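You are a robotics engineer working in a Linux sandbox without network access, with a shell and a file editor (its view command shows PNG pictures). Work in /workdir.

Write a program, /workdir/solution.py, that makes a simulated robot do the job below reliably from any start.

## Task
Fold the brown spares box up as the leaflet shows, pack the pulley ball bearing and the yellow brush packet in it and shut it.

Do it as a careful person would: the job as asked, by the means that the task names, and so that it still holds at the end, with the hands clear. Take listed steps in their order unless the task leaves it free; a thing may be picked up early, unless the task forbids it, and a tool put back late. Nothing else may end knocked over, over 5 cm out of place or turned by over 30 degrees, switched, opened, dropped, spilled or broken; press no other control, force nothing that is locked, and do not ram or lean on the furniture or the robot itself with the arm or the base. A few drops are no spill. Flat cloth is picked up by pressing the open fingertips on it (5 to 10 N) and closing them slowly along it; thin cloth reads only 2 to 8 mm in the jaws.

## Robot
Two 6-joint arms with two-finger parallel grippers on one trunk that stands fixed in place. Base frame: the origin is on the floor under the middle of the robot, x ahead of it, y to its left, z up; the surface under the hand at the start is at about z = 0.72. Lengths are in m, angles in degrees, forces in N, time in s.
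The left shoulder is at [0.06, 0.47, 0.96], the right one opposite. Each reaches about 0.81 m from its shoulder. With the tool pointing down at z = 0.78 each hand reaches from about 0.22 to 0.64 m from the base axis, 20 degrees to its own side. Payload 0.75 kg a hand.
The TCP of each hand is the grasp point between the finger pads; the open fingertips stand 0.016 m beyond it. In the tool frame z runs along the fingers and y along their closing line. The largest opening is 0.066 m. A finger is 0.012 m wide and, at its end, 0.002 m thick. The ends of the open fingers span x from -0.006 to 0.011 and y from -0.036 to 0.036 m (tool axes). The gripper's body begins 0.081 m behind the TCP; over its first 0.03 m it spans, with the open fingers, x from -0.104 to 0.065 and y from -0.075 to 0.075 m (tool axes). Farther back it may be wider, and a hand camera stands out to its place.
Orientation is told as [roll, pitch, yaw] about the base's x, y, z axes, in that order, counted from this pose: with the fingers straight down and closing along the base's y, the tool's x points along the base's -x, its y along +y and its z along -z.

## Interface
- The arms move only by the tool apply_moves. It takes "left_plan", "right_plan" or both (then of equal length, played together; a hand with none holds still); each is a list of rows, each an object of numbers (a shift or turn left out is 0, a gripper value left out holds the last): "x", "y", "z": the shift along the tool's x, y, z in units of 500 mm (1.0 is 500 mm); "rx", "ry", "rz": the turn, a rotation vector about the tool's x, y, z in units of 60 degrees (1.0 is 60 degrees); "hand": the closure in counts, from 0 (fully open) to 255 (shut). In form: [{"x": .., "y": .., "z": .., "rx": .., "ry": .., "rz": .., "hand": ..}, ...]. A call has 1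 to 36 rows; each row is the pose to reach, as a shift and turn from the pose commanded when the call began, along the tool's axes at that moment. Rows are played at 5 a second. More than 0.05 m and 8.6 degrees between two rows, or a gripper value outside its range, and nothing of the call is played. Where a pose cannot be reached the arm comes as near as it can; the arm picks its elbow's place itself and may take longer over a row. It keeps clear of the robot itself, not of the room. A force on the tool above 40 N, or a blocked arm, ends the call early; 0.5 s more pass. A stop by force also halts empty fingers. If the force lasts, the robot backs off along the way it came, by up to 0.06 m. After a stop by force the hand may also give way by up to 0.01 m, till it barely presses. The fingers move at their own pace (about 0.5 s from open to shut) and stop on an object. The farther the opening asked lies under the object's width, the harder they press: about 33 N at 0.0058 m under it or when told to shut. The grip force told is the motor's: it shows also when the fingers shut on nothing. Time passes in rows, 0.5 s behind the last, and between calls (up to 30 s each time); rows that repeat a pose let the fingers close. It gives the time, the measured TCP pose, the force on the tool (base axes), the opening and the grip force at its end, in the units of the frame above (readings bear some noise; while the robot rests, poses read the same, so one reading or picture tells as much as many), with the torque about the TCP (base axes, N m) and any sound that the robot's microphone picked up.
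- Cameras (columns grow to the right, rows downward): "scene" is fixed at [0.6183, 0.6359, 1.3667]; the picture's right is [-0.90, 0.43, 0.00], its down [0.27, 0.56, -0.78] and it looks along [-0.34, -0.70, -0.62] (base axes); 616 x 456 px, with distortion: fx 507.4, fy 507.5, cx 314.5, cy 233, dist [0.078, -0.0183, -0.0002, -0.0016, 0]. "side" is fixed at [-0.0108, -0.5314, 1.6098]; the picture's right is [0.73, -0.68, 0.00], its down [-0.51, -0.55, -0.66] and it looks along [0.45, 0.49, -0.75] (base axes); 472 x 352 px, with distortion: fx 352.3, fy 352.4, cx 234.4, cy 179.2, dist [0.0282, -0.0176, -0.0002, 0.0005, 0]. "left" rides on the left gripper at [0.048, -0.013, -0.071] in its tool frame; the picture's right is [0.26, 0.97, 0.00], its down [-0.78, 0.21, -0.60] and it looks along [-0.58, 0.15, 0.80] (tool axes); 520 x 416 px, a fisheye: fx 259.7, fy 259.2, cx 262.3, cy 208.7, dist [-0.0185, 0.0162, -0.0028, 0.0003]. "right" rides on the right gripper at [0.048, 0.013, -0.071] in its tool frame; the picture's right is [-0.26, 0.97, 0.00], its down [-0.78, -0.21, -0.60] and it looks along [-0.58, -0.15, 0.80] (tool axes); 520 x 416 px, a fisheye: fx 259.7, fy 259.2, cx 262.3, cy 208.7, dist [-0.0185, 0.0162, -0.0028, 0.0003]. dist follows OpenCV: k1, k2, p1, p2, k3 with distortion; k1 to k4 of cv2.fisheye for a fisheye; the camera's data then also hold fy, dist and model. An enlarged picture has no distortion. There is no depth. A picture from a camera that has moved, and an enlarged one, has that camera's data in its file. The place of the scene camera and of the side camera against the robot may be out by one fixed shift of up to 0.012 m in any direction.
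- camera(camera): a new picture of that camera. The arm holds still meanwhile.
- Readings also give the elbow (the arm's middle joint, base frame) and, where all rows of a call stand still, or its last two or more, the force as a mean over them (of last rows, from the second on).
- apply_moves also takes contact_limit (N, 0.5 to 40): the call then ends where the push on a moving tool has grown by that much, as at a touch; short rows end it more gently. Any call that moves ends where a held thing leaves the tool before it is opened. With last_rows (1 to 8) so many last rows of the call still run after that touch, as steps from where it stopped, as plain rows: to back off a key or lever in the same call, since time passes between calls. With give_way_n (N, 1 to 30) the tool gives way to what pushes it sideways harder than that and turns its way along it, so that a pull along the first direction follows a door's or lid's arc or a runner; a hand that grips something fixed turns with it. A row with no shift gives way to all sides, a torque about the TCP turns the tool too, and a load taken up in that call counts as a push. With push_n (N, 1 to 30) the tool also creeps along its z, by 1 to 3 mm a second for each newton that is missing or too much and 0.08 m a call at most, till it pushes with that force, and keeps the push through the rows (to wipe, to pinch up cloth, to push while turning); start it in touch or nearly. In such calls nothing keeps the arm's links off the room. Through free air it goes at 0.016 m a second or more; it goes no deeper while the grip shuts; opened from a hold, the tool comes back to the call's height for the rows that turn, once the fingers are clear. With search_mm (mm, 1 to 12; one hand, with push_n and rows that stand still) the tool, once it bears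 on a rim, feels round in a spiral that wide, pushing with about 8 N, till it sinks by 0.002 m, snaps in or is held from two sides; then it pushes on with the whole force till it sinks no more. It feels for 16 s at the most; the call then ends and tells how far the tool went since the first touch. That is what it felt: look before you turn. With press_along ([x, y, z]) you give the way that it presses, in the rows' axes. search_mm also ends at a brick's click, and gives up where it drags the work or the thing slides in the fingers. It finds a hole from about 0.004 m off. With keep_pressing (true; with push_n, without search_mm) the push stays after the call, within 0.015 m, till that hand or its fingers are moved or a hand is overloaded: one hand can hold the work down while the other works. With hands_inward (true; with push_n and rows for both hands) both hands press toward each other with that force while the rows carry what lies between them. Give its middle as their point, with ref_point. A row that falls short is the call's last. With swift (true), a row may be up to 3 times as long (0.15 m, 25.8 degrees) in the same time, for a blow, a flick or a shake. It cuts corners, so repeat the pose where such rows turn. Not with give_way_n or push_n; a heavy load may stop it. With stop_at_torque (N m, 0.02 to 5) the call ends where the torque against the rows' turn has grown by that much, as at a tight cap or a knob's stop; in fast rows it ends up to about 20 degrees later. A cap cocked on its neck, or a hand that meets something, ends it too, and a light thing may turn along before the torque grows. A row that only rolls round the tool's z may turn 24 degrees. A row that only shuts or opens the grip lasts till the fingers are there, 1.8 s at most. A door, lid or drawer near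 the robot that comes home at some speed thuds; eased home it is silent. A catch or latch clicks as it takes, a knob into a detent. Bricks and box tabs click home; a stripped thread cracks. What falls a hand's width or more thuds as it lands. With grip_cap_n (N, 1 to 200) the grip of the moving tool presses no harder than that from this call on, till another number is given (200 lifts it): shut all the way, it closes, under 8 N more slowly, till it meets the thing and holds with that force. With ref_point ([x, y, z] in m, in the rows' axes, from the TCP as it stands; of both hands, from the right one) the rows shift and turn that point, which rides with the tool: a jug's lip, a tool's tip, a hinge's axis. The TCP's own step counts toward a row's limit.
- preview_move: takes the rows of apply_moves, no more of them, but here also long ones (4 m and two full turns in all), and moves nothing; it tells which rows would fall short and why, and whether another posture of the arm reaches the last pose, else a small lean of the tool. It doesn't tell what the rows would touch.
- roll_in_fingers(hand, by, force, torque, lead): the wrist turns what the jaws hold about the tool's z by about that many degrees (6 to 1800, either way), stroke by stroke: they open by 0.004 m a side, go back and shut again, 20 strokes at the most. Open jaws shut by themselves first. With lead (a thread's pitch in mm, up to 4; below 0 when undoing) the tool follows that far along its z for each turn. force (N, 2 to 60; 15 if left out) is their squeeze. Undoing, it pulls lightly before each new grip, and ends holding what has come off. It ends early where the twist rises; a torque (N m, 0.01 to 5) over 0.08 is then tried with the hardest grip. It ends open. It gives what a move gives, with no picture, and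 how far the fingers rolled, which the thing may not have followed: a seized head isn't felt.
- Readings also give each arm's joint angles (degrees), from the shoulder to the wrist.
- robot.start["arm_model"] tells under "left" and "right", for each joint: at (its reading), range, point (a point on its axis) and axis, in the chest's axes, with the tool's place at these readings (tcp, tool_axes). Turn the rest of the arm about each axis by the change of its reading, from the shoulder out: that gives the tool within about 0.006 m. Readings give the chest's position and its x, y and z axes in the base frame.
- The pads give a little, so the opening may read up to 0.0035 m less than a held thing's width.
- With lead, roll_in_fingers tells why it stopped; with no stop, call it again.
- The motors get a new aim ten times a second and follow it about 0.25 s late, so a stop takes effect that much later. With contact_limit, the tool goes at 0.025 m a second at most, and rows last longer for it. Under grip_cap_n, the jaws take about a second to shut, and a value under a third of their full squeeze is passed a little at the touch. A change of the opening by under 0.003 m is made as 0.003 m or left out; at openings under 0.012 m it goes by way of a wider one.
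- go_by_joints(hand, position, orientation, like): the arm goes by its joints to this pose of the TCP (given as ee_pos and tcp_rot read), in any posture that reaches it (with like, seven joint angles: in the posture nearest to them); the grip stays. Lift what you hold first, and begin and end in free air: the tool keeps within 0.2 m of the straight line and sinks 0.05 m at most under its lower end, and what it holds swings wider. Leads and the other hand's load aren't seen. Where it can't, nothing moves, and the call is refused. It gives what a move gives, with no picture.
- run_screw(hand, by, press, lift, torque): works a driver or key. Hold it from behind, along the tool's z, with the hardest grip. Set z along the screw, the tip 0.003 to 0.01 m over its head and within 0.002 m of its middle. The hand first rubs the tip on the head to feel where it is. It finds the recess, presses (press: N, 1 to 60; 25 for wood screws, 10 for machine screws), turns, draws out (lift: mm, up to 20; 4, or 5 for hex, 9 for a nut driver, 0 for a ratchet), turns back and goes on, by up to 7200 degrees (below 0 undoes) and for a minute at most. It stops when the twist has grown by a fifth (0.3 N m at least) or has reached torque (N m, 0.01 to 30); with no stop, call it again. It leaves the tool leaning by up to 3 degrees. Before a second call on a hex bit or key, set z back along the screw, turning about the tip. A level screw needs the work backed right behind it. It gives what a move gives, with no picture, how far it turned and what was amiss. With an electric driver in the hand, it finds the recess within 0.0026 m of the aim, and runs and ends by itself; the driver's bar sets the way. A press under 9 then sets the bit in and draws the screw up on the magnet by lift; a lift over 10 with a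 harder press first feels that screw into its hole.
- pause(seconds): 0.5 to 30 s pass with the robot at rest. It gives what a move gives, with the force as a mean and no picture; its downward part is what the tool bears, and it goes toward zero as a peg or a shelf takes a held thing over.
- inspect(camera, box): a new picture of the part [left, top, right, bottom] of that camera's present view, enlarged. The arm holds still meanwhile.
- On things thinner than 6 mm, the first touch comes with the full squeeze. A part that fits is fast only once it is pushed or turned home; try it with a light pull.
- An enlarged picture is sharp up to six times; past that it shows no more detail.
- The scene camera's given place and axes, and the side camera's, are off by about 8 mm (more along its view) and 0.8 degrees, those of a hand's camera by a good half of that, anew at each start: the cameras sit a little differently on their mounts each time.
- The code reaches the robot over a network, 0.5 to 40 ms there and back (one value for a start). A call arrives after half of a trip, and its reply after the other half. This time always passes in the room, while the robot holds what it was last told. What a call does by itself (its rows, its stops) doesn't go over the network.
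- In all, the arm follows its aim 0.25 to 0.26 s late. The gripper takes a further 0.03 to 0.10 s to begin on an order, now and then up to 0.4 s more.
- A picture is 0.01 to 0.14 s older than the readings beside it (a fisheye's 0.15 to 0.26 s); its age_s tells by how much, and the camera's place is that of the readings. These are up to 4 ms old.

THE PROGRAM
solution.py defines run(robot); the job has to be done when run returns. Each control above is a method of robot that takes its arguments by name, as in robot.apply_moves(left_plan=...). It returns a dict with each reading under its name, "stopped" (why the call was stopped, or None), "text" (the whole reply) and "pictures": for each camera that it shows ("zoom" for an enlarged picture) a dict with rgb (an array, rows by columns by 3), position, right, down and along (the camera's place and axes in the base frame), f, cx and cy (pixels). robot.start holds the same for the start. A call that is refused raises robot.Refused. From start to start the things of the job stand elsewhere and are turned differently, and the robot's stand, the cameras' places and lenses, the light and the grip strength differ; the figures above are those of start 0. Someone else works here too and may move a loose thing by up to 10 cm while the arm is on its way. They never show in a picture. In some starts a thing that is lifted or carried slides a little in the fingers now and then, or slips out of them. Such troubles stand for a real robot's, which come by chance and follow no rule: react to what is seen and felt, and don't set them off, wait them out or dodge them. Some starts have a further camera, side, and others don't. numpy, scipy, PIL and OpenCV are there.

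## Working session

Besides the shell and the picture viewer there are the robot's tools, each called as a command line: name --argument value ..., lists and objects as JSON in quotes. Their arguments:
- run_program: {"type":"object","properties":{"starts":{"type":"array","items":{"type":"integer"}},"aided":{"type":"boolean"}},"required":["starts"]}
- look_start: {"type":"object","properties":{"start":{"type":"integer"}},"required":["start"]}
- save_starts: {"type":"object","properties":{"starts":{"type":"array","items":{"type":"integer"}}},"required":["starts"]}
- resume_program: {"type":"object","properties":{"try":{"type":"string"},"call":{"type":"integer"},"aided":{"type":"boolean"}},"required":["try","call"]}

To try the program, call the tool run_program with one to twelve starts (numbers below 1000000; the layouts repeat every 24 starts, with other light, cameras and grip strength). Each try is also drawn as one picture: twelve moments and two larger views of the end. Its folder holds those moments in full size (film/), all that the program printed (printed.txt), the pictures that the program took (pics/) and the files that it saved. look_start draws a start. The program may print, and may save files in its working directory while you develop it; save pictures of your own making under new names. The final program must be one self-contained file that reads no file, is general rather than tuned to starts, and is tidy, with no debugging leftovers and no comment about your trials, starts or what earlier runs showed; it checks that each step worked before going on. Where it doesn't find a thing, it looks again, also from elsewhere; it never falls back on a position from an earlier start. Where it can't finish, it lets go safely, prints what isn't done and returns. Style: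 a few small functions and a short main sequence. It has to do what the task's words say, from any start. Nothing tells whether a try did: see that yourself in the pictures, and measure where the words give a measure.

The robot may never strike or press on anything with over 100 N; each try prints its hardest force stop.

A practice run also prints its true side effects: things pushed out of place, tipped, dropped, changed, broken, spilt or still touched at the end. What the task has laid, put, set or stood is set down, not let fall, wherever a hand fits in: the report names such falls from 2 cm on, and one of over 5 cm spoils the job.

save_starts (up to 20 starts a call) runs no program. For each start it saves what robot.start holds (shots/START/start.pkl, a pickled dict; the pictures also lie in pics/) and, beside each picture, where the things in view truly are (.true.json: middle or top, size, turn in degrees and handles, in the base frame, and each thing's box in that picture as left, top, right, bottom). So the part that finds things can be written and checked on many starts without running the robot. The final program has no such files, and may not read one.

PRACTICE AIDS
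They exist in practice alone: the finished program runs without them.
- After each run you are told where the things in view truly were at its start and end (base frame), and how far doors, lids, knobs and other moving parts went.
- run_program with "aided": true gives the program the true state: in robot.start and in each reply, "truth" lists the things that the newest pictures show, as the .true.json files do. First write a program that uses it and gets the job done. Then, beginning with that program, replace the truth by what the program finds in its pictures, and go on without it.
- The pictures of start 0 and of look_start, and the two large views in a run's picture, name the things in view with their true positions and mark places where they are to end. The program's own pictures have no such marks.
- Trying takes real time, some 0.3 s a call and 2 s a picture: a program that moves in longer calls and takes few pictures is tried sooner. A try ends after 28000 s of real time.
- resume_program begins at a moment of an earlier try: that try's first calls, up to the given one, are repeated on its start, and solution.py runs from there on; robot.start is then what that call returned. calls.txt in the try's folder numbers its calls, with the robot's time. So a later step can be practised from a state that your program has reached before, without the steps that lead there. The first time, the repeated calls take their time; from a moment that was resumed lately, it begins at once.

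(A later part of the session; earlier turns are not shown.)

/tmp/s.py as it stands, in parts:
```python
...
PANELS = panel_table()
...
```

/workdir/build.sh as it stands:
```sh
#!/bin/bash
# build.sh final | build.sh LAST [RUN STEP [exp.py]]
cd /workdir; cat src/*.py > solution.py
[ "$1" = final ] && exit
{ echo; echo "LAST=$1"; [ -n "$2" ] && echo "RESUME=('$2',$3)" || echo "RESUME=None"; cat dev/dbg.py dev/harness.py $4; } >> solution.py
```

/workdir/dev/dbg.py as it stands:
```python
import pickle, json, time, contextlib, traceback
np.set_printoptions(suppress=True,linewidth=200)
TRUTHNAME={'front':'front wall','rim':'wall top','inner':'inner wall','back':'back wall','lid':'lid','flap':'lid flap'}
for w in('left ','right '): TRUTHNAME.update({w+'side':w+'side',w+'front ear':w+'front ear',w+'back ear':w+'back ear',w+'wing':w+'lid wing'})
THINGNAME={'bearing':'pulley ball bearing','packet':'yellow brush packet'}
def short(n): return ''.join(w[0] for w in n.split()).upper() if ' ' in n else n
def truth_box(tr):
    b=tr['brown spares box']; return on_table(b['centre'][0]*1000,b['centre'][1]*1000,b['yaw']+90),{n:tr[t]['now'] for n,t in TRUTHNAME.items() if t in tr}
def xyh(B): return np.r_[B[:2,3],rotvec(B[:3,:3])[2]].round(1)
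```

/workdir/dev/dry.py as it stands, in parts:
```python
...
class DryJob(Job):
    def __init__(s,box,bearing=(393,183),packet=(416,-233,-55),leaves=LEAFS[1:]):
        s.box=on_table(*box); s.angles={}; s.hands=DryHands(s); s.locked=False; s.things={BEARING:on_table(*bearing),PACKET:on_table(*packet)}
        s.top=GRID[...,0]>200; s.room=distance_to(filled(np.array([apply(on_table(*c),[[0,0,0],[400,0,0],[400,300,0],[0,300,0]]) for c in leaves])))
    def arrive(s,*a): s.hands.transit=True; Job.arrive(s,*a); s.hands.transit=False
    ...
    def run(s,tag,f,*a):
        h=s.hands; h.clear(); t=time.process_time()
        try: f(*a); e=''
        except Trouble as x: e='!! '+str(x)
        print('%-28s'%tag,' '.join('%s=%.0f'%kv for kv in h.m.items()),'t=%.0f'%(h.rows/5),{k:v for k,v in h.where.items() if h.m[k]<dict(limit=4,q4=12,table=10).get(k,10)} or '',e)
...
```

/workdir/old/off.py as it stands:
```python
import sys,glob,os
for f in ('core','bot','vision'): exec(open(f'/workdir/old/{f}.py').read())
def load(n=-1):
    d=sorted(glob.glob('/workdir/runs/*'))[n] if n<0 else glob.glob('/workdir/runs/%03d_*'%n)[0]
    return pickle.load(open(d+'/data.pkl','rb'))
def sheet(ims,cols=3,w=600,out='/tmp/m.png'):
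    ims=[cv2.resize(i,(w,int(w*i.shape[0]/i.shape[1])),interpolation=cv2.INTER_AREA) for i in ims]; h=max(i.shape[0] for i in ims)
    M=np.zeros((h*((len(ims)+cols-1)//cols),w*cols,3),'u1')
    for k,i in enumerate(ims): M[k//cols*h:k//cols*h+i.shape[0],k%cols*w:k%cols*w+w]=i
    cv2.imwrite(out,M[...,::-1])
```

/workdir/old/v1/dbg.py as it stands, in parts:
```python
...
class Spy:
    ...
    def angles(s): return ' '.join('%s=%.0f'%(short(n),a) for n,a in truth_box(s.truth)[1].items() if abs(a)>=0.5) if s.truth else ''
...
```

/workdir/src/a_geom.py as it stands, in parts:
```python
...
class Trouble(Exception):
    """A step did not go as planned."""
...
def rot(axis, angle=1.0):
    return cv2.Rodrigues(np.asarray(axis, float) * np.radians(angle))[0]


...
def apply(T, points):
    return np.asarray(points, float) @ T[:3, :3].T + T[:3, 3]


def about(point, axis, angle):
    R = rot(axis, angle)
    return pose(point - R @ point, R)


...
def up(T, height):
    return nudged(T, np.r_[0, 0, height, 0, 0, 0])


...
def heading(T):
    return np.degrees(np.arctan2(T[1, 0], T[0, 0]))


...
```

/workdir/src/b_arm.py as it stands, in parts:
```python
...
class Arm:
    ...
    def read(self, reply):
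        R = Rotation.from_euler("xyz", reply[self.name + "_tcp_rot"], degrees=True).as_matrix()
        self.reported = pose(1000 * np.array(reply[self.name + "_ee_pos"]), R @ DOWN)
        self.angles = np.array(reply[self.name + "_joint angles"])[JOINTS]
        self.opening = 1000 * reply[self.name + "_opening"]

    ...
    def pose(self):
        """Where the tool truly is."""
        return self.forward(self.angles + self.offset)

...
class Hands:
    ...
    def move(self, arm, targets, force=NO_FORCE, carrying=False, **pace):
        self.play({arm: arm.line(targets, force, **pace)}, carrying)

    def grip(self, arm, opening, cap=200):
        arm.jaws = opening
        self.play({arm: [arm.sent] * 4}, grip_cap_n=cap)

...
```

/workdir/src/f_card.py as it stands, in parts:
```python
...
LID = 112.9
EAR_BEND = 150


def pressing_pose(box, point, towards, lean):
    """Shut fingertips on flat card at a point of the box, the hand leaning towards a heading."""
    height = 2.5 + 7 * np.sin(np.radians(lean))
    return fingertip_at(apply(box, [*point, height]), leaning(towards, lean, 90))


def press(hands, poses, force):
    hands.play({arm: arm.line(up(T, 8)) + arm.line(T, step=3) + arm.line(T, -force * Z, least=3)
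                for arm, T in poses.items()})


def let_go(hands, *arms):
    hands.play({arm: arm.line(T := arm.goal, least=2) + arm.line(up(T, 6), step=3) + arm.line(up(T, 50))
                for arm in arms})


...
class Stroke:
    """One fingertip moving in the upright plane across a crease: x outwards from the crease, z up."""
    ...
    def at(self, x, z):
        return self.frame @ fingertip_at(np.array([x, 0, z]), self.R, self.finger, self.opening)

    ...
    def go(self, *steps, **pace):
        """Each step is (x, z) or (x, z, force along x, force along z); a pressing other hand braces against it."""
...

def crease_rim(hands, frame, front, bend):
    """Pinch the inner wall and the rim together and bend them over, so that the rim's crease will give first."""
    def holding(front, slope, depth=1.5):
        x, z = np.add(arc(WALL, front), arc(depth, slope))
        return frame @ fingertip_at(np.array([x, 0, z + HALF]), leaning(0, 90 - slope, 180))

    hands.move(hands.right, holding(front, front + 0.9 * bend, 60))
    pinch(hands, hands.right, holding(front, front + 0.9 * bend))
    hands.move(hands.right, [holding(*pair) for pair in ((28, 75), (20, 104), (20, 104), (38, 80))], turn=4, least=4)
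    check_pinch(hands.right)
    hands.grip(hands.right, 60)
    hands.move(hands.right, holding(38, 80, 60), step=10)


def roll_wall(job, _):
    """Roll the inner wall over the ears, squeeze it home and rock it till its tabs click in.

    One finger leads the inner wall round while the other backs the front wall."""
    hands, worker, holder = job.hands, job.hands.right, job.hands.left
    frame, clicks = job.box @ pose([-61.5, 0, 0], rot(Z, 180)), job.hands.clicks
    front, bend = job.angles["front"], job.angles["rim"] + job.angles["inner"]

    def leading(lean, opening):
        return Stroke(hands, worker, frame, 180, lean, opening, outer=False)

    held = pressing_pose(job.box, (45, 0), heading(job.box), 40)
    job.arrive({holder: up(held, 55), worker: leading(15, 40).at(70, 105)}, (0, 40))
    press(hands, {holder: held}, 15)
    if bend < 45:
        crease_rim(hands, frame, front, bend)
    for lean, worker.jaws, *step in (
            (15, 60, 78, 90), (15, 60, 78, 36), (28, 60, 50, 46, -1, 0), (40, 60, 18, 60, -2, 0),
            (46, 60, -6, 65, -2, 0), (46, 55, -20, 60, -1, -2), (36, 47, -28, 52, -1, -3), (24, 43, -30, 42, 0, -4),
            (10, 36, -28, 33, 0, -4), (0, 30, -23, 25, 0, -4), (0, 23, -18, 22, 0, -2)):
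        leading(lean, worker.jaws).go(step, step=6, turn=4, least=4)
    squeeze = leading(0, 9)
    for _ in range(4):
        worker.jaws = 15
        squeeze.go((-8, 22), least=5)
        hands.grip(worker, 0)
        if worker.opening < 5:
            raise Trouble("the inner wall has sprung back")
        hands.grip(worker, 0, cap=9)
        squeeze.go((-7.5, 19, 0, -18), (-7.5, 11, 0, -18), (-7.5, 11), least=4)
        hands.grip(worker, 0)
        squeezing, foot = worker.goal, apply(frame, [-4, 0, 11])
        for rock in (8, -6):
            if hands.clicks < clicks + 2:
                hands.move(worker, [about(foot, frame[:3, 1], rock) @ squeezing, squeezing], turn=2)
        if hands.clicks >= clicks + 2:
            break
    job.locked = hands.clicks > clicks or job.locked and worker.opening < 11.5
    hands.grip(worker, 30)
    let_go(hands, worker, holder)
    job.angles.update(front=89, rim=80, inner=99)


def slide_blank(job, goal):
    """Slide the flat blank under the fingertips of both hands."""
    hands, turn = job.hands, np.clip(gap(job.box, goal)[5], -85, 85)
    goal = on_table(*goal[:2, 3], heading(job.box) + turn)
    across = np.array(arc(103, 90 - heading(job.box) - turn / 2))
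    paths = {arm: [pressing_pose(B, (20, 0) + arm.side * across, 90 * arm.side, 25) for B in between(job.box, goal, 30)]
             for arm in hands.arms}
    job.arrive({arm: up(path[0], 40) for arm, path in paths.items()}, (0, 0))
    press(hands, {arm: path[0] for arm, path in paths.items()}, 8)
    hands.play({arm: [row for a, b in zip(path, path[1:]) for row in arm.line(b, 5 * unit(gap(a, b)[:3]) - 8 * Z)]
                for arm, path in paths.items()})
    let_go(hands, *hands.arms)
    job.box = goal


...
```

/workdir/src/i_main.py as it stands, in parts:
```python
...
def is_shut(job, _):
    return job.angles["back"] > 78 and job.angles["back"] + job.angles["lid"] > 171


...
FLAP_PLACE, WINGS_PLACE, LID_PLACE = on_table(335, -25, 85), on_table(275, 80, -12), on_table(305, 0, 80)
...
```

```bash
cd /workdir && python - <<'E'
import re
s=open('src/f_card.py').read()
a=s.index('def crease_rim'); b=s.index('def slide_blank')
new='''def roll_wall(job, _):
    """Roll the inner wall over the ears, squeeze it home and rub it down till its tabs click in.

    One finger backs the front wall. The other leads the inner wall round, and on the way bears
    down on the narrow rim, whose crease would not give otherwise."""
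    hands, worker, holder = job.hands, job.hands.right, job.hands.left
    frame, clicks = job.box @ pose([-61.5, 0, 0], rot(Z, 180)), job.hands.clicks

    def leading(lean, opening):
        return Stroke(hands, worker, frame, 180, lean, opening, outer=False)

    held = pressing_pose(job.box, (45, 0), heading(job.box), 40)
    job.arrive({holder: up(held, 55), worker: leading(15, 60).at(78, 90)}, (0, 60))
    press(hands, {holder: held}, 15)
    for lean, worker.jaws, *step in ROLL:
        leading(lean, worker.jaws).go(step, step=6, turn=4, least=4)
    squeeze, foot = leading(0, 9), apply(frame, [-4, 0, 11])
    for cap in (9, 9, 13, 16):
        hands.grip(worker, 0)
        if worker.opening < 5:
            raise Trouble("the inner wall has sprung back")
        squeezing = worker.goal
        for rock in (8, -6, 8, -6):
            if worker.opening > 10.5:      # the tabs stick on the floor
                hands.move(worker, [about(foot, frame[:3, 1], rock) @ squeezing, squeezing], turn=2)
        hands.grip(worker, 0, cap=cap)
        squeeze.go((-7.5, 21, 0, -2 * cap), (-7.5, 13, 0, -2 * cap), (-7.5, 13), least=4)
        if hands.clicks >= clicks + 2:
            break
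        hands.grip(worker, 15)
        squeeze.go((-8, 24), least=5)
    job.locked = job.locked or hands.clicks > clicks
    hands.grip(worker, 30)
    let_go(hands, worker, holder)
    job.angles.update(front=89, rim=80, inner=99)


'''
s=s[:a]+new+s[b:]
s=s.replace('''EAR_BEND = 150
''','''EAR_BEND = 150
# rolling the inner wall: the hand's lean and opening, the leading fingertip's place and the force that it exerts
ROLL = ((15, 60, 78, 36), (28, 60, 50, 46, -1, 0), (40, 60, 18, 60, -2, 0), (46, 56, -4, 63, -2, 0),
        (46, 46, -14, 55, -2, -3), (46, 37, -19, 46, -1, -6), (46, 31, -18, 38, 0, -10), (46, 27, -16, 33, 0, -20),
        (46, 27, -16, 33, 0, -25), (30, 23, -17, 25, 0, -8), (15, 18, -14, 23), (0, 14, -11, 24))
''')
open('src/f_card.py','w').write(s)
E
sed -i 's/s.box=on_table(\*box); s.angles={};/s.box=on_table(*box); s.angles={}; s.bends={};/' dev/dry.py
cat > /tmp/dry1.py <<'E'
exec(open('/workdir/dev/dry.py').read())
j=DryJob((335,20,90)); j.angles={n:87 for n in PANELS if 'side' in n or 'ear' in n}; j.angles.update(front=39,rim=12,inner=12)
j.hands.held=9
j.run('roll',roll_wall,j,0)
j.locked=True; j.angles.update(flap=50); j.angles.update({'left wing':95,'right wing':95,'back':0,'lid':0}); j.box=LID_PLACE; j.hands.held=1.7
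j.run('raise',raise_lid,j,0)
claw_height=lambda h: 44
j.run('shut',shut_lid,j,0)
E
python /tmp/dry1.py
```

```text
roll                         hands=41 platform=70 leaflet=25 limit=22 q4=25 table=18 card=24 transit=36 t=36  
raise                        hands=39 platform=74 leaflet=58 limit=29 q4=22 table=38 card=65 transit=35 t=35  
shut                         hands=56 platform=7 leaflet=58 limit=31 q4=22 table=18 card=1 transit=32 t=62 {'platform': ('r', 35, [283.0, -122.0, 784.0]), 'card': ('l', 20, [319.0, 66.0, 799.0])} 
```

```bash
cd /workdir && python - <<'E'
s=open('src/i_main.py').read()
s=s.replace('''    return job.angles["back"] > 78 and job.angles["back"] + job.angles["lid"] > 171''','''    return abs(job.angles["back"] - 88) < 9 and abs(job.angles["back"] + job.angles["lid"] - 180) < 9''')
open('src/i_main.py','w').write(s)
E
./build.sh 99
```

```text
(no output)
```

run_program --starts '[27,33,34,35,36,37,39,40,41,45]' --aided true

```text
start 27: the program ran to its end; ended at 1361 s after 710 calls; force stops 1, the hardest at 40 N; side effects: none; picture: runs/066_start27/film.png
truly, at the start (base frame, m): brown spares box middle [0.324, -0.033, 0.721], turned -92.0 degrees; pulley ball bearing middle [0.392, 0.184, 0.731], turned 169.0 degrees; brown spares box inside top [0.325, -0.033, 0.723], turned -92.0 degrees; yellow brush packet middle [0.416, -0.232, 0.731], turned -55.0 degrees; brown spares box right back ear middle [0.401, -0.136, 0.721], turned to 0.0 degrees (shut 90.0, open 0.0); brown spares box right side middle [0.32, -0.134, 0.721], turned to 0.0 degrees (shut 90.0, open 0.0); brown spares box right lid wing middle [0.48, -0.129, 0.721], turned to 0.0 degrees (shut 90.0, open 0.0); brown spares box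 left side middle [0.327, 0.068, 0.721], turned to 0.0 degrees (shut 90.0, open 0.0); brown spares box right front ear middle [0.238, -0.131, 0.721], turned to -0.0 degrees (shut 90.0, open 0.0); brown spares box left back ear middle [0.407, 0.065, 0.721], turned to 0.0 degrees (shut 90.0, open 0.0); leaflet middle [0.635, -0.406, 0.853], turned -93.0 degrees; brown spares box left front ear middle [0.244, 0.071, 0.721], turned to -0.0 degrees (shut 90.0, open 0.0); brown spares box back wall middle [0.405, -0.035, 0.721], turned to -0.0 degrees (shut 90.0, open 0.0); brown spares box lid middle [0.481, -0.038, 0.721], turned to -0.0 degrees (shut 90.0, open 0.0); brown spares box left lid wing middle [0.486, 0.053, 0.721], turned to 0.0 degrees (shut 90.0, open 0.0); brown spares box front wall middle [0.242, -0.03, 0.721], turned to -0.0 degrees (shut 90.0, open 0.0)
truly, at the end (base frame, m): brown spares box middle [0.337, 0.009, 0.722], turned -1.0 degrees; pulley ball bearing middle [0.456, 0.362, 0.731], turned 169.0 degrees; brown spares box inside top [0.337, 0.01, 0.723], turned -1.0 degrees; yellow brush packet middle [0.43, -0.28, 0.731], turned -56.0 degrees; brown spares box lid flap middle [0.341, 0.237, 0.722], turned to 0.1 degrees (shut 90.0, open 0.0); brown spares box lid middle [0.34, 0.166, 0.722], turned to -0.1 degrees (shut 90.0, open 0.0); brown spares box right lid wing middle [0.431, 0.167, 0.722], turned to 0.0 degrees (shut 90.0, open 0.0); brown spares box left lid wing middle [0.249, 0.17, 0.722], turned to 0.2 degrees (shut 90.0, open 0.0); leaflet middle [0.635, -0.406, 0.853], turned -93.0 degrees; brown spares box wall top middle [0.335, -0.082, 0.753], turned to 16.7 degrees (shut 90.0, open 0.0); brown spares box inner wall middle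 [0.336, -0.068, 0.768], turned to 77.9 degrees (shut 90.0, open 0.0); brown spares box front wall middle [0.336, -0.067, 0.736], turned to 46.2 degrees (shut 90.0, open 0.0); brown spares box back wall middle [0.339, 0.09, 0.722], turned to 0.1 degrees (shut 90.0, open 0.0); brown spares box right back ear middle [0.399, 0.067, 0.742], turned to 86.3 degrees (shut 90.0, open 0.0); brown spares box right front ear middle [0.395, -0.051, 0.743], turned to 88.6 degrees (shut 90.0, open 0.0); brown spares box left back ear middle [0.278, 0.069, 0.742], turned to 88.5 degrees (shut 90.0, open 0.0)
truly, parts that move: brown spares box right back ear turns from 90 (shut) to 0 (open) degrees: 0 at the start, -26.8 to 151.8 on the way, 86.3 at the end; brown spares box right side turns from 90 (shut) to 0 (open) degrees: 0 at the start, -0.1 to 145.5 on the way, 86 at the end; brown spares box right lid wing turns from 90 (shut) to 0 (open) degrees: 0 at the start, 0 to 0 on the way, 0 at the end; brown spares box left side turns from 90 (shut) to 0 (open) degrees: 0 at the start, -0.1 to 147 on the way, 86.9 at the end; brown spares box right front ear turns from 90 (shut) to 0 (open) degrees: -0 at the start, -26.8 to 150.3 on the way, 88.6 at the end; brown spares box left back ear turns from 90 (shut) to 0 (open) degrees: 0 at the start, -30.1 to 150.2 on the way, 88.5 at the end; brown spares box left front ear turns from 90 (shut) to 0 (open) degrees: -0 at the start, -30.2 to 149.3 on the way, 88.7 at the end; brown spares box back wall turns from 90 (shut) to 0 (open) degrees: -0 at the start, -0.5 to 9.3 on the way, 0.1 at the end

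start 33: the program ran to its end; ended at 1532 s after 765 calls; force stops 1, the hardest at 40 N; side effects: none; picture: runs/066_start33/film.png
truly, at the start (base frame, m): brown spares box middle [0.33, 0.073, 0.721], turned -111.0 degrees; pulley ball bearing middle [0.401, 0.252, 0.731], turned -11.0 degrees; brown spares box inside top [0.332, 0.072, 0.723], turned -111.0 degrees; yellow brush packet middle [0.457, -0.264, 0.731], turned 28.0 degrees; brown spares box right lid wing middle [0.448, -0.069, 0.721], turned to 0.0 degrees (shut 90.0, open 0.0); brown spares box right back ear middle [0.37, -0.05, 0.721], turned to 0.0 degrees (shut 90.0, open 0.0); brown spares box left side middle [0.366, 0.168, 0.721], turned to 0.0 degrees (shut 90.0, open 0.0); brown spares box right side middle [0.295, -0.022, 0.721], turned to 0.0 degrees (shut 90.0, open 0.0); brown spares box left front ear middle [0.289, 0.197, 0.721], turned to -0.0 degrees (shut 90.0, open 0.0); brown spares box lid middle [0.478, 0.018, 0.721], turned to -0.0 degrees (shut 90.0, open 0.0); brown spares box back wall middle [0.406, 0.044, 0.721], turned to -0.0 degrees (shut 90.0, open 0.0); brown spares box left back ear middle [0.441, 0.139, 0.721], turned to 0.0 degrees (shut 90.0, open 0.0); brown spares box lid flap middle [0.545, -0.008, 0.721], turned to 0.0 degrees (shut 90.0, open 0.0); brown spares box front wall middle [0.254, 0.102, 0.721], turned to -0.0 degrees (shut 90.0, open 0.0); brown spares box wall top middle [0.233, 0.11, 0.721], turned to -0.0 degrees (shut 90.0, open 0.0); brown spares box inner wall middle [0.212, 0.118, 0.721], turned to 0.0 degrees (shut 90.0, open 0.0)
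truly, at the end (base frame, m): brown spares box middle [0.295, -0.018, 0.721], turned -17.0 degrees; pulley ball bearing middle [0.265, 0.001, 0.734], turned 73.0 degrees; brown spares box inside top [0.295, -0.016, 0.723], turned -17.0 degrees; yellow brush packet middle [0.328, -0.017, 0.734], turned 61.0 degrees; brown spares box lid flap middle [0.309, 0.027, 0.873], turned to 26.9 degrees (shut 90.0, open 0.0); brown spares box lid middle [0.316, 0.05, 0.807], turned to 52.3 degrees (shut 90.0, open 0.0); brown spares box left lid wing middle [0.24, 0.059, 0.806], turned to 95.0 degrees (shut 90.0, open 0.0); brown spares box right front ear middle [0.332, -0.091, 0.741], turned to 89.5 degrees (shut 90.0, open 0.0); brown spares box right lid wing middle [0.385, 0.013, 0.806], turned to 90.8 degrees (shut 90.0, open 0.0); brown spares box wall top middle [0.277, -0.074, 0.761], turned to 86.1 degrees (shut 90.0, open 0.0); brown spares box back wall middle [0.317, 0.052, 0.737], turned to 52.3 degrees (shut 90.0, open 0.0); brown spares box left back ear middle [0.256, 0.056, 0.741], turned to 88.1 degrees (shut 90.0, open 0.0); brown spares box front wall middle [0.276, -0.077, 0.741], turned to 89.2 degrees (shut 90.0, open 0.0); brown spares box inner wall middle [0.279, -0.07, 0.742], turned to 92.9 degrees (shut 90.0, open 0.0); brown spares box right back ear middle [0.369, 0.02, 0.741], turned to 89.3 degrees (shut 90.0, open 0.0); leaflet middle [0.688, -0.219, 0.853], turned -91.0 degrees
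truly, parts that move: brown spares box right lid wing turns from 90 (shut) to 0 (open) degrees: 0 at the start, 0 to 154.6 on the way, 90.8 at the end; brown spares box right back ear turns from 90 (shut) to 0 (open) degrees: 0 at the start, -25.2 to 151.1 on the way, 89.3 at the end; brown spares box left side turns from 90 (shut) to 0 (open) degrees: 0 at the start, -0.1 to 144.6 on the way, 88.6 at the end; brown spares box right side turns from 90 (shut) to 0 (open) degrees: 0 at the start, -0.1 to 145 on the way, 89.3 at the end; brown spares box left front ear turns from 90 (shut) to 0 (open) degrees: -0 at the start, -24.3 to 149.2 on the way, 89.5 at the end; brown spares box lid turns from 90 (shut) to 0 (open) degrees: -0 at the start, -0.2 to 88.7 on the way, 52.3 at the end; brown spares box back wall turns from 90 (shut) to 0 (open) degrees: -0 at the start, -0.2 to 90.7 on the way, 52.3 at the end; brown spares box left back ear turns from 90 (shut) to 0 (open) degrees: 0 at the start, -24.2 to 150.2 on the way, 88.1 at the end

start 34: the program ran to its end; ended at 1455 s after 758 calls; force stops 2, the hardest at 40 N; side effects: none; picture: runs/066_start34/film.png
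truly, at the start (base frame, m): brown spares box middle [0.331, -0.001, 0.721], turned -60.0 degrees; pulley ball bearing middle [0.318, 0.263, 0.731], turned -98.0 degrees; brown spares box inside top [0.333, 0.0, 0.723], turned -60.0 degrees; yellow brush packet middle [0.407, -0.24, 0.731], turned 50.0 degrees; brown spares box left lid wing middle [0.424, 0.157, 0.721], turned to 0.0 degrees (shut 90.0, open 0.0); brown spares box left back ear middle [0.351, 0.126, 0.721], turned to 0.0 degrees (shut 90.0, open 0.0); brown spares box right front ear middle [0.31, -0.13, 0.721], turned to -0.0 degrees (shut 90.0, open 0.0); brown spares box left side middle [0.281, 0.086, 0.721], turned to 0.0 degrees (shut 90.0, open 0.0); brown spares box right side middle [0.382, -0.089, 0.721], turned to 0.0 degrees (shut 90.0, open 0.0); brown spares box lid middle [0.468, 0.077, 0.721], turned to -0.0 degrees (shut 90.0, open 0.0); brown spares box back wall middle [0.402, 0.039, 0.721], turned to -0.0 degrees (shut 90.0, open 0.0); brown spares box front wall middle [0.261, -0.042, 0.721], turned to -0.0 degrees (shut 90.0, open 0.0); brown spares box wall top middle [0.241, -0.053, 0.721], turned to -0.0 degrees (shut 90.0, open 0.0); brown spares box lid flap middle [0.53, 0.113, 0.721], turned to 0.0 degrees (shut 90.0, open 0.0); brown spares box inner wall middle [0.221, -0.065, 0.721], turned to 0.0 degrees (shut 90.0, open 0.0); brown spares box right back ear middle [0.451, -0.049, 0.721], turned to 0.0 degrees (shut 90.0, open 0.0)
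truly, at the end (base frame, m): brown spares box middle [0.31, -0.011, 0.721], turned -12.0 degrees; pulley ball bearing middle [0.278, 0.005, 0.734], turned -10.0 degrees; brown spares box inside top [0.311, -0.009, 0.723], turned -12.0 degrees; yellow brush packet middle [0.343, -0.005, 0.734], turned 85.0 degrees; brown spares box right front ear middle [0.354, -0.08, 0.741], turned to 89.5 degrees (shut 90.0, open 0.0); brown spares box wall top middle [0.298, -0.068, 0.761], turned to 83.5 degrees (shut 90.0, open 0.0); brown spares box front wall middle [0.297, -0.072, 0.741], turned to 89.3 degrees (shut 90.0, open 0.0); brown spares box inner wall middle [0.299, -0.065, 0.742], turned to 95.4 degrees (shut 90.0, open 0.0); brown spares box lid flap middle [0.3, -0.06, 0.744], turned to 85.5 degrees (shut 90.0, open 0.0); leaflet middle [0.675, -0.416, 0.853], turned -85.0 degrees; brown spares box back wall middle [0.324, 0.05, 0.741], turned to 86.8 degrees (shut 90.0, open 0.0); brown spares box left back ear middle [0.265, 0.059, 0.741], turned to 89.4 degrees (shut 90.0, open 0.0); brown spares box left front ear middle [0.242, -0.056, 0.741], turned to 89.5 degrees (shut 90.0, open 0.0); brown spares box right side middle [0.39, -0.028, 0.741], turned to 90.1 degrees (shut 90.0, open 0.0); brown spares box right back ear middle [0.381, 0.033, 0.741], turned to 89.3 degrees (shut 90.0, open 0.0); brown spares box right lid wing middle [0.386, -0.023, 0.746], turned to 94.0 degrees (shut 90.0, open 0.0)
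truly, parts that move: brown spares box left lid wing turns from 90 (shut) to 0 (open) degrees: 0 at the start, 0 to 159.9 on the way, 93.7 at the end; brown spares box left back ear turns from 90 (shut) to 0 (open) degrees: 0 at the start, -19.5 to 150 on the way, 89.4 at the end; brown spares box right front ear turns from 90 (shut) to 0 (open) degrees: -0 at the start, -27.1 to 150.9 on the way, 89.5 at the end; brown spares box left side turns from 90 (shut) to 0 (open) degrees: 0 at the start, -0.1 to 142.9 on the way, 89.1 at the end; brown spares box right side turns from 90 (shut) to 0 (open) degrees: 0 at the start, -0.1 to 145.7 on the way, 90.1 at the end; brown spares box lid turns from 90 (shut) to 0 (open) degrees: -0 at the start, -0.1 to 93.7 on the way, 93.7 at the end; brown spares box back wall turns from 90 (shut) to 0 (open) degrees: -0 at the start, -0.2 to 90.7 on the way, 86.8 at the end; brown spares box front wall turns from 90 (shut) to 0 (open) degrees: -0 at the start, -0.1 to 97.3 on the way, 89.3 at the end

start 35: the program ran to its end; ended at 1146 s after 567 calls; force stops 0; side effects: none; picture: runs/066_start35/film.png
truly, at the start (base frame, m): brown spares box middle [0.367, -0.107, 0.721], turned -69.0 degrees; pulley ball bearing middle [0.392, 0.202, 0.731], turned -75.0 degrees; brown spares box inside top [0.368, -0.107, 0.723], turned -69.0 degrees; yellow brush packet middle [0.401, -0.275, 0.731], turned 11.0 degrees; brown spares box left back ear middle [0.406, 0.016, 0.721], turned to 0.0 degrees (shut 90.0, open 0.0); brown spares box left lid wing middle [0.484, 0.034, 0.721], turned to 0.0 degrees (shut 90.0, open 0.0); brown spares box left side middle [0.331, -0.013, 0.721], turned to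 0.0 degrees (shut 90.0, open 0.0); brown spares box back wall middle [0.443, -0.079, 0.721], turned to -0.0 degrees (shut 90.0, open 0.0); brown spares box lid middle [0.514, -0.052, 0.721], turned to -0.0 degrees (shut 90.0, open 0.0); brown spares box left front ear middle [0.254, -0.042, 0.721], turned to -0.0 degrees (shut 90.0, open 0.0); brown spares box lid flap middle [0.581, -0.026, 0.721], turned to 0.0 degrees (shut 90.0, open 0.0); brown spares box right front ear middle [0.325, -0.231, 0.721], turned to -0.0 degrees (shut 90.0, open 0.0); brown spares box right side middle [0.403, -0.202, 0.721], turned to 0.0 degrees (shut 90.0, open 0.0); brown spares box front wall middle [0.291, -0.136, 0.721], turned to -0.0 degrees (shut 90.0, open 0.0); brown spares box wall top middle [0.269, -0.144, 0.721], turned to -0.0 degrees (shut 90.0, open 0.0); brown spares box right back ear middle [0.478, -0.173, 0.721], turned to 0.0 degrees (shut 90.0, open 0.0)
truly, at the end (base frame, m): brown spares box middle [0.302, -0.008, 0.721], turned -14.0 degrees; pulley ball bearing middle [0.278, 0.012, 0.734], turned 13.0 degrees; brown spares box inside top [0.302, -0.006, 0.723], turned -14.0 degrees; yellow brush packet middle [0.336, -0.004, 0.734], turned -165.0 degrees; leaflet middle [0.64, -0.423, 0.853], turned -93.0 degrees; brown spares box right front ear middle [0.343, -0.078, 0.741], turned to 89.5 degrees (shut 90.0, open 0.0); brown spares box wall top middle [0.288, -0.064, 0.761], turned to 85.7 degrees (shut 90.0, open 0.0); brown spares box front wall middle [0.287, -0.068, 0.741], turned to 89.2 degrees (shut 90.0, open 0.0); brown spares box inner wall middle [0.289, -0.061, 0.742], turned to 93.3 degrees (shut 90.0, open 0.0); brown spares box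 lid flap middle [0.29, -0.056, 0.74], turned to 83.5 degrees (shut 90.0, open 0.0); brown spares box back wall middle [0.317, 0.053, 0.741], turned to 87.0 degrees (shut 90.0, open 0.0); brown spares box left back ear middle [0.258, 0.063, 0.741], turned to 89.4 degrees (shut 90.0, open 0.0); brown spares box left front ear middle [0.232, -0.05, 0.741], turned to 89.5 degrees (shut 90.0, open 0.0); brown spares box right side middle [0.381, -0.027, 0.741], turned to 89.7 degrees (shut 90.0, open 0.0); brown spares box right back ear middle [0.374, 0.035, 0.741], turned to 89.3 degrees (shut 90.0, open 0.0); brown spares box right lid wing middle [0.378, -0.021, 0.743], turned to 89.9 degrees (shut 90.0, open 0.0)
truly, parts that move: brown spares box left back ear turns from 90 (shut) to 0 (open) degrees: 0 at the start, -25.6 to 150.9 on the way, 89.4 at the end; brown spares box left lid wing turns from 90 (shut) to 0 (open) degrees: 0 at the start, 0 to 164.8 on the way, 97 at the end; brown spares box left side turns from 90 (shut) to 0 (open) degrees: 0 at the start, -0.1 to 145.1 on the way, 89.7 at the end; brown spares box back wall turns from 90 (shut) to 0 (open) degrees: -0 at the start, -0.2 to 90.8 on the way, 87 at the end; brown spares box lid turns from 90 (shut) to 0 (open) degrees: -0 at the start, -0.1 to 95.8 on the way, 95.8 at the end; brown spares box left front ear turns from 90 (shut) to 0 (open) degrees: -0 at the start, -25.6 to 149.1 on the way, 89.5 at the end; brown spares box lid flap turns from 90 (shut) to 0 (open) degrees: 0 at the start, 0 to 101.8 on the way, 83.5 at the end; brown spares box right front ear turns from 90 (shut) to 0 (open) degrees: -0 at the start, -23.9 to 149.6 on the way, 89.5 at the end

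start 36: the program ran to its end; ended at 1276 s after 630 calls; force stops 1, the hardest at 40 N; side effects: none; picture: runs/066_start36/film.png
truly, at the start (base frame, m): brown spares box middle [0.279, 0.065, 0.721], turned -114.0 degrees; pulley ball bearing middle [0.357, 0.328, 0.731], turned -165.0 degrees; brown spares box inside top [0.281, 0.065, 0.723], turned -114.0 degrees; yellow brush packet middle [0.418, -0.16, 0.731], turned -3.0 degrees; brown spares box right back ear middle [0.311, -0.06, 0.721], turned to 0.0 degrees (shut 90.0, open 0.0); brown spares box right side middle [0.238, -0.027, 0.721], turned to 0.0 degrees (shut 90.0, open 0.0); brown spares box back wall middle [0.353, 0.032, 0.721], turned to -0.0 degrees (shut 90.0, open 0.0); brown spares box right lid wing middle [0.387, -0.084, 0.721], turned to 0.0 degrees (shut 90.0, open 0.0); brown spares box left back ear middle [0.394, 0.124, 0.721], turned to 0.0 degrees (shut 90.0, open 0.0); brown spares box left side middle [0.321, 0.158, 0.721], turned to 0.0 degrees (shut 90.0, open 0.0); brown spares box right front ear middle [0.163, 0.007, 0.721], turned to -0.0 degrees (shut 90.0, open 0.0); brown spares box lid middle [0.423, 0.001, 0.721], turned to -0.0 degrees (shut 90.0, open 0.0); brown spares box front wall middle [0.205, 0.099, 0.721], turned to -0.0 degrees (shut 90.0, open 0.0); brown spares box left front ear middle [0.246, 0.191, 0.721], turned to -0.0 degrees (shut 90.0, open 0.0); brown spares box wall top middle [0.184, 0.108, 0.721], turned to -0.0 degrees (shut 90.0, open 0.0); brown spares box left lid wing middle [0.462, 0.083, 0.721], turned to 0.0 degrees (shut 90.0, open 0.0)
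truly, at the end (base frame, m): brown spares box middle [0.301, -0.014, 0.721], turned -14.0 degrees; pulley ball bearing middle [0.278, 0.002, 0.734], turned -77.0 degrees; brown spares box inside top [0.301, -0.013, 0.723], turned -14.0 degrees; yellow brush packet middle [0.335, -0.015, 0.734], turned 34.0 degrees; brown spares box wall top middle [0.287, -0.071, 0.761], turned to 83.6 degrees (shut 90.0, open 0.0); brown spares box front wall middle [0.286, -0.074, 0.741], turned to 89.2 degrees (shut 90.0, open 0.0); brown spares box inner wall middle [0.287, -0.067, 0.742], turned to 95.3 degrees (shut 90.0, open 0.0); brown spares box lid flap middle [0.289, -0.063, 0.745], turned to 85.9 degrees (shut 90.0, open 0.0); brown spares box back wall middle [0.316, 0.047, 0.741], turned to 86.8 degrees (shut 90.0, open 0.0); brown spares box left back ear middle [0.257, 0.057, 0.741], turned to 89.4 degrees (shut 90.0, open 0.0); brown spares box right side middle [0.38, -0.034, 0.741], turned to 90.2 degrees (shut 90.0, open 0.0); brown spares box left front ear middle [0.231, -0.057, 0.741], turned to 89.5 degrees (shut 90.0, open 0.0); brown spares box right lid wing middle [0.375, -0.028, 0.746], turned to 94.8 degrees (shut 90.0, open 0.0); brown spares box right back ear middle [0.372, 0.028, 0.741], turned to 89.3 degrees (shut 90.0, open 0.0); brown spares box lid middle [0.302, -0.007, 0.76], turned to 93.3 degrees (shut 90.0, open 0.0); leaflet middle [0.697, -0.201, 0.853], turned -90.0 degrees
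truly, parts that move: brown spares box right back ear turns from 90 (shut) to 0 (open) degrees: 0 at the start, -27.4 to 151.5 on the way, 89.3 at the end; brown spares box right side turns from 90 (shut) to 0 (open) degrees: 0 at the start, -0.1 to 145.8 on the way, 90.2 at the end; brown spares box back wall turns from 90 (shut) to 0 (open) degrees: -0 at the start, -0.2 to 90.8 on the way, 86.8 at the end; brown spares box right lid wing turns from 90 (shut) to 0 (open) degrees: 0 at the start, 0 to 161 on the way, 94.8 at the end; brown spares box left back ear turns from 90 (shut) to 0 (open) degrees: 0 at the start, -26.4 to 150.2 on the way, 89.4 at the end; brown spares box left side turns from 90 (shut) to 0 (open) degrees: 0 at the start, -0.1 to 145.4 on the way, 89 at the end; brown spares box right front ear turns from 90 (shut) to 0 (open) degrees: -0 at the start, -27.5 to 150.1 on the way, 89.5 at the end; brown spares box lid turns from 90 (shut) to 0 (open) degrees: -0 at the start, -0.3 to 93.3 on the way, 93.3 at the end

start 37: the program ran to its end; ended at 1261 s after 641 calls; force stops 0; side effects: none; picture: runs/066_start37/film.png
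truly, at the start (base frame, m): brown spares box middle [0.357, 0.023, 0.721], turned -123.0 degrees; pulley ball bearing middle [0.479, 0.203, 0.731], turned 75.0 degrees; brown spares box inside top [0.358, 0.022, 0.723], turned -123.0 degrees; yellow brush packet middle [0.299, -0.191, 0.731], turned -38.0 degrees; brown spares box right back ear middle [0.369, -0.105, 0.721], turned to 0.0 degrees (shut 90.0, open 0.0); brown spares box right side middle [0.301, -0.061, 0.721], turned to 0.0 degrees (shut 90.0, open 0.0); brown spares box left front ear middle [0.343, 0.153, 0.721], turned to -0.0 degrees (shut 90.0, open 0.0); brown spares box right lid wing middle [0.441, -0.141, 0.721], turned to 0.0 degrees (shut 90.0, open 0.0); brown spares box back wall middle [0.425, -0.021, 0.721], turned to -0.0 degrees (shut 90.0, open 0.0); brown spares box wall top middle [0.27, 0.08, 0.721], turned to -0.0 degrees (shut 90.0, open 0.0); brown spares box front wall middle [0.289, 0.068, 0.721], turned to -0.0 degrees (shut 90.0, open 0.0); brown spares box inner wall middle [0.251, 0.093, 0.721], turned to 0.0 degrees (shut 90.0, open 0.0); brown spares box left side middle [0.412, 0.108, 0.721], turned to 0.0 degrees (shut 90.0, open 0.0); brown spares box right front ear middle [0.233, -0.016, 0.721], turned to -0.0 degrees (shut 90.0, open 0.0); brown spares box lid middle [0.488, -0.063, 0.721], turned to -0.0 degrees (shut 90.0, open 0.0); brown spares box left back ear middle [0.479, 0.064, 0.721], turned to 0.0 degrees (shut 90.0, open 0.0)
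truly, at the end (base frame, m): brown spares box middle [0.308, -0.013, 0.721], turned -14.0 degrees; pulley ball bearing middle [0.278, 0.001, 0.734], turned 168.0 degrees; brown spares box inside top [0.308, -0.011, 0.723], turned -14.0 degrees; yellow brush packet middle [0.339, -0.011, 0.734], turned 50.0 degrees; brown spares box right front ear middle [0.35, -0.083, 0.741], turned to 89.5 degrees (shut 90.0, open 0.0); brown spares box wall top middle [0.294, -0.07, 0.761], turned to 84.3 degrees (shut 90.0, open 0.0); brown spares box front wall middle [0.293, -0.073, 0.741], turned to 89.2 degrees (shut 90.0, open 0.0); brown spares box inner wall middle [0.295, -0.066, 0.742], turned to 94.7 degrees (shut 90.0, open 0.0); brown spares box lid flap middle [0.296, -0.062, 0.743], turned to 85.0 degrees (shut 90.0, open 0.0); brown spares box back wall middle [0.323, 0.048, 0.741], turned to 86.8 degrees (shut 90.0, open 0.0); brown spares box left back ear middle [0.264, 0.058, 0.741], turned to 89.4 degrees (shut 90.0, open 0.0); brown spares box right side middle [0.387, -0.033, 0.741], turned to 89.7 degrees (shut 90.0, open 0.0); brown spares box left front ear middle [0.238, -0.056, 0.741], turned to 89.5 degrees (shut 90.0, open 0.0); brown spares box right lid wing middle [0.384, -0.027, 0.745], turned to 90.8 degrees (shut 90.0, open 0.0); brown spares box right back ear middle [0.379, 0.03, 0.741], turned to 89.2 degrees (shut 90.0, open 0.0); brown spares box lid middle [0.31, -0.006, 0.759], turned to 94.3 degrees (shut 90.0, open 0.0)
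truly, parts that move: brown spares box right back ear turns from 90 (shut) to 0 (open) degrees: 0 at the start, -22 to 151.3 on the way, 89.2 at the end; brown spares box right side turns from 90 (shut) to 0 (open) degrees: 0 at the start, -0.1 to 143.8 on the way, 89.7 at the end; brown spares box left front ear turns from 90 (shut) to 0 (open) degrees: -0 at the start, -27.6 to 149.5 on the way, 89.5 at the end; brown spares box right lid wing turns from 90 (shut) to 0 (open) degrees: 0 at the start, 0 to 155.2 on the way, 90.8 at the end; brown spares box back wall turns from 90 (shut) to 0 (open) degrees: -0 at the start, -0.3 to 90.7 on the way, 86.8 at the end; brown spares box wall top turns from 90 (shut) to 0 (open) degrees: -0 at the start, -0 to 97.4 on the way, 84.3 at the end; brown spares box front wall turns from 90 (shut) to 0 (open) degrees: -0 at the start, -0.1 to 91.3 on the way, 89.2 at the end; brown spares box inner wall turns from 90 (shut) to 0 (open) degrees: 0 at the start, 0 to 111.4 on the way, 94.7 at the end

start 39: the program ran to its end; ended at 1319 s after 667 calls; force stops 1, the hardest at 42 N; side effects: none; picture: runs/066_start39/film.png
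truly, at the start (base frame, m): brown spares box middle [0.316, -0.063, 0.721], turned -110.0 degrees; pulley ball bearing middle [0.312, 0.137, 0.731], turned -77.0 degrees; brown spares box inside top [0.317, -0.063, 0.723], turned -110.0 degrees; yellow brush packet middle [0.367, -0.257, 0.731], turned 74.0 degrees; brown spares box left side middle [0.351, 0.032, 0.721], turned to 0.0 degrees (shut 90.0, open 0.0); brown spares box left front ear middle [0.274, 0.061, 0.721], turned to -0.0 degrees (shut 90.0, open 0.0); brown spares box left back ear middle [0.426, 0.004, 0.721], turned to 0.0 degrees (shut 90.0, open 0.0); brown spares box right back ear middle [0.356, -0.185, 0.721], turned to 0.0 degrees (shut 90.0, open 0.0); brown spares box right lid wing middle [0.434, -0.204, 0.721], turned to 0.0 degrees (shut 90.0, open 0.0); brown spares box front wall middle [0.239, -0.034, 0.721], turned to -0.0 degrees (shut 90.0, open 0.0); brown spares box back wall middle [0.392, -0.091, 0.721], turned to -0.0 degrees (shut 90.0, open 0.0); brown spares box wall top middle [0.218, -0.026, 0.721], turned to -0.0 degrees (shut 90.0, open 0.0); brown spares box left lid wing middle [0.497, -0.033, 0.721], turned to 0.0 degrees (shut 90.0, open 0.0); brown spares box inner wall middle [0.197, -0.019, 0.721], turned to 0.0 degrees (shut 90.0, open 0.0); brown spares box right side middle [0.28, -0.158, 0.721], turned to 0.0 degrees (shut 90.0, open 0.0); brown spares box lid middle [0.463, -0.118, 0.721], turned to -0.0 degrees (shut 90.0, open 0.0)
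truly, at the end (base frame, m): brown spares box middle [0.303, -0.012, 0.721], turned -10.0 degrees; pulley ball bearing middle [0.278, 0.003, 0.734], turned 15.0 degrees; brown spares box inside top [0.303, -0.011, 0.723], turned -10.0 degrees; yellow brush packet middle [0.335, -0.011, 0.734], turned -142.0 degrees; brown spares box wall top middle [0.292, -0.07, 0.761], turned to 85.1 degrees (shut 90.0, open 0.0); brown spares box right front ear middle [0.349, -0.08, 0.741], turned to 89.5 degrees (shut 90.0, open 0.0); brown spares box front wall middle [0.292, -0.073, 0.741], turned to 89.2 degrees (shut 90.0, open 0.0); brown spares box inner wall middle [0.293, -0.066, 0.742], turned to 93.8 degrees (shut 90.0, open 0.0); brown spares box lid flap middle [0.294, -0.062, 0.745], turned to 86.0 degrees (shut 90.0, open 0.0); brown spares box back wall middle [0.314, 0.049, 0.741], turned to 86.7 degrees (shut 90.0, open 0.0); brown spares box left back ear middle [0.255, 0.056, 0.741], turned to 89.3 degrees (shut 90.0, open 0.0); brown spares box right back ear middle [0.372, 0.035, 0.741], turned to 89.2 degrees (shut 90.0, open 0.0); brown spares box left front ear middle [0.236, -0.059, 0.741], turned to 89.5 degrees (shut 90.0, open 0.0); brown spares box right side middle [0.383, -0.027, 0.741], turned to 89.6 degrees (shut 90.0, open 0.0); brown spares box right lid wing middle [0.379, -0.022, 0.746], turned to 91.5 degrees (shut 90.0, open 0.0); leaflet middle [0.714, -0.367, 0.853], turned -91.0 degrees
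truly, parts that move: brown spares box left side turns from 90 (shut) to 0 (open) degrees: 0 at the start, -0.1 to 145.4 on the way, 88.9 at the end; brown spares box left front ear turns from 90 (shut) to 0 (open) degrees: -0 at the start, -26.5 to 149.9 on the way, 89.5 at the end; brown spares box left back ear turns from 90 (shut) to 0 (open) degrees: 0 at the start, -26.5 to 149.8 on the way, 89.3 at the end; brown spares box right back ear turns from 90 (shut) to 0 (open) degrees: 0 at the start, -27.9 to 151.1 on the way, 89.2 at the end; brown spares box right lid wing turns from 90 (shut) to 0 (open) degrees: 0 at the start, 0 to 156 on the way, 91.5 at the end; brown spares box front wall turns from 90 (shut) to 0 (open) degrees: -0 at the start, -0.1 to 92.8 on the way, 89.2 at the end; brown spares box back wall turns from 90 (shut) to 0 (open) degrees: -0 at the start, -0.3 to 90.7 on the way, 86.7 at the end; brown spares box wall top turns from 90 (shut) to 0 (open) degrees: -0 at the start, -0 to 98.9 on the way, 85.1 at the end

start 40: the program ran to its end; ended at 1187 s after 588 calls; force stops 0; side effects: none; picture: runs/066_start40/film.png
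truly, at the start (base frame, m): brown spares box middle [0.357, 0.027, 0.721], turned -75.0 degrees; pulley ball bearing middle [0.447, 0.229, 0.731], turned 38.0 degrees; brown spares box inside top [0.359, 0.028, 0.723], turned -75.0 degrees; yellow brush packet middle [0.342, -0.221, 0.731], turned 172.0 degrees; brown spares box left back ear middle [0.409, 0.146, 0.721], turned to 0.0 degrees (shut 90.0, open 0.0); brown spares box left side middle [0.331, 0.125, 0.721], turned to 0.0 degrees (shut 90.0, open 0.0); brown spares box left lid wing middle [0.488, 0.157, 0.721], turned to 0.0 degrees (shut 90.0, open 0.0); brown spares box back wall middle [0.436, 0.049, 0.721], turned to -0.0 degrees (shut 90.0, open 0.0); brown spares box left front ear middle [0.251, 0.104, 0.721], turned to -0.0 degrees (shut 90.0, open 0.0); brown spares box lid middle [0.509, 0.068, 0.721], turned to -0.0 degrees (shut 90.0, open 0.0); brown spares box front wall middle [0.279, 0.006, 0.721], turned to -0.0 degrees (shut 90.0, open 0.0); brown spares box wall top middle [0.256, 0.001, 0.721], turned to -0.0 degrees (shut 90.0, open 0.0); brown spares box lid flap middle [0.578, 0.087, 0.721], turned to 0.0 degrees (shut 90.0, open 0.0); brown spares box right front ear middle [0.304, -0.091, 0.721], turned to -0.0 degrees (shut 90.0, open 0.0); brown spares box inner wall middle [0.235, -0.005, 0.721], turned to 0.0 degrees (shut 90.0, open 0.0); brown spares box right back ear middle [0.461, -0.049, 0.721], turned to 0.0 degrees (shut 90.0, open 0.0)
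truly, at the end (base frame, m): brown spares box middle [0.305, -0.007, 0.721], turned -10.0 degrees; pulley ball bearing middle [0.279, 0.008, 0.734], turned 130.0 degrees; brown spares box inside top [0.305, -0.005, 0.723], turned -10.0 degrees; brown spares box wall top middle [0.295, -0.064, 0.761], turned to 84.0 degrees (shut 90.0, open 0.0); brown spares box right front ear middle [0.351, -0.074, 0.741], turned to 89.5 degrees (shut 90.0, open 0.0); brown spares box front wall middle [0.294, -0.068, 0.741], turned to 89.2 degrees (shut 90.0, open 0.0); brown spares box inner wall middle [0.295, -0.061, 0.742], turned to 94.9 degrees (shut 90.0, open 0.0); brown spares box lid flap middle [0.296, -0.056, 0.745], turned to 86.0 degrees (shut 90.0, open 0.0); brown spares box back wall middle [0.316, 0.055, 0.741], turned to 86.8 degrees (shut 90.0, open 0.0); brown spares box left back ear middle [0.256, 0.061, 0.741], turned to 89.4 degrees (shut 90.0, open 0.0); brown spares box right back ear middle [0.373, 0.04, 0.741], turned to 89.3 degrees (shut 90.0, open 0.0); brown spares box left front ear middle [0.238, -0.054, 0.741], turned to 89.5 degrees (shut 90.0, open 0.0); brown spares box right side middle [0.385, -0.021, 0.741], turned to 90.0 degrees (shut 90.0, open 0.0); brown spares box right lid wing middle [0.381, -0.016, 0.746], turned to 93.0 degrees (shut 90.0, open 0.0); brown spares box lid middle [0.306, 0.0, 0.761], turned to 93.2 degrees (shut 90.0, open 0.0); leaflet middle [0.727, -0.235, 0.853], turned -91.0 degrees
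truly, parts that move: brown spares box left back ear turns from 90 (shut) to 0 (open) degrees: 0 at the start, -26.7 to 150 on the way, 89.4 at the end; brown spares box left side turns from 90 (shut) to 0 (open) degrees: 0 at the start, 0 to 145.5 on the way, 88.9 at the end; brown spares box left lid wing turns from 90 (shut) to 0 (open) degrees: 0 at the start, 0 to 162.5 on the way, 95.1 at the end; brown spares box back wall turns from 90 (shut) to 0 (open) degrees: -0 at the start, -0.3 to 90.9 on the way, 86.8 at the end; brown spares box left front ear turns from 90 (shut) to 0 (open) degrees: -0 at the start, -26.8 to 150.4 on the way, 89.5 at the end; brown spares box lid turns from 90 (shut) to 0 (open) degrees: -0 at the start, -0.1 to 93.2 on the way, 93.2 at the end; brown spares box front wall turns from 90 (shut) to 0 (open) degrees: -0 at the start, -0.1 to 91.9 on the way, 89.2 at the end; brown spares box wall top turns from 90 (shut) to 0 (open) degrees: -0 at the start, -0 to 99.7 on the way, 84 at the end

start 41: the program ran to its end; ended at 974 s after 512 calls; force stops 6, the hardest at 40 N; side effects: none; picture: runs/066_start41/film.png
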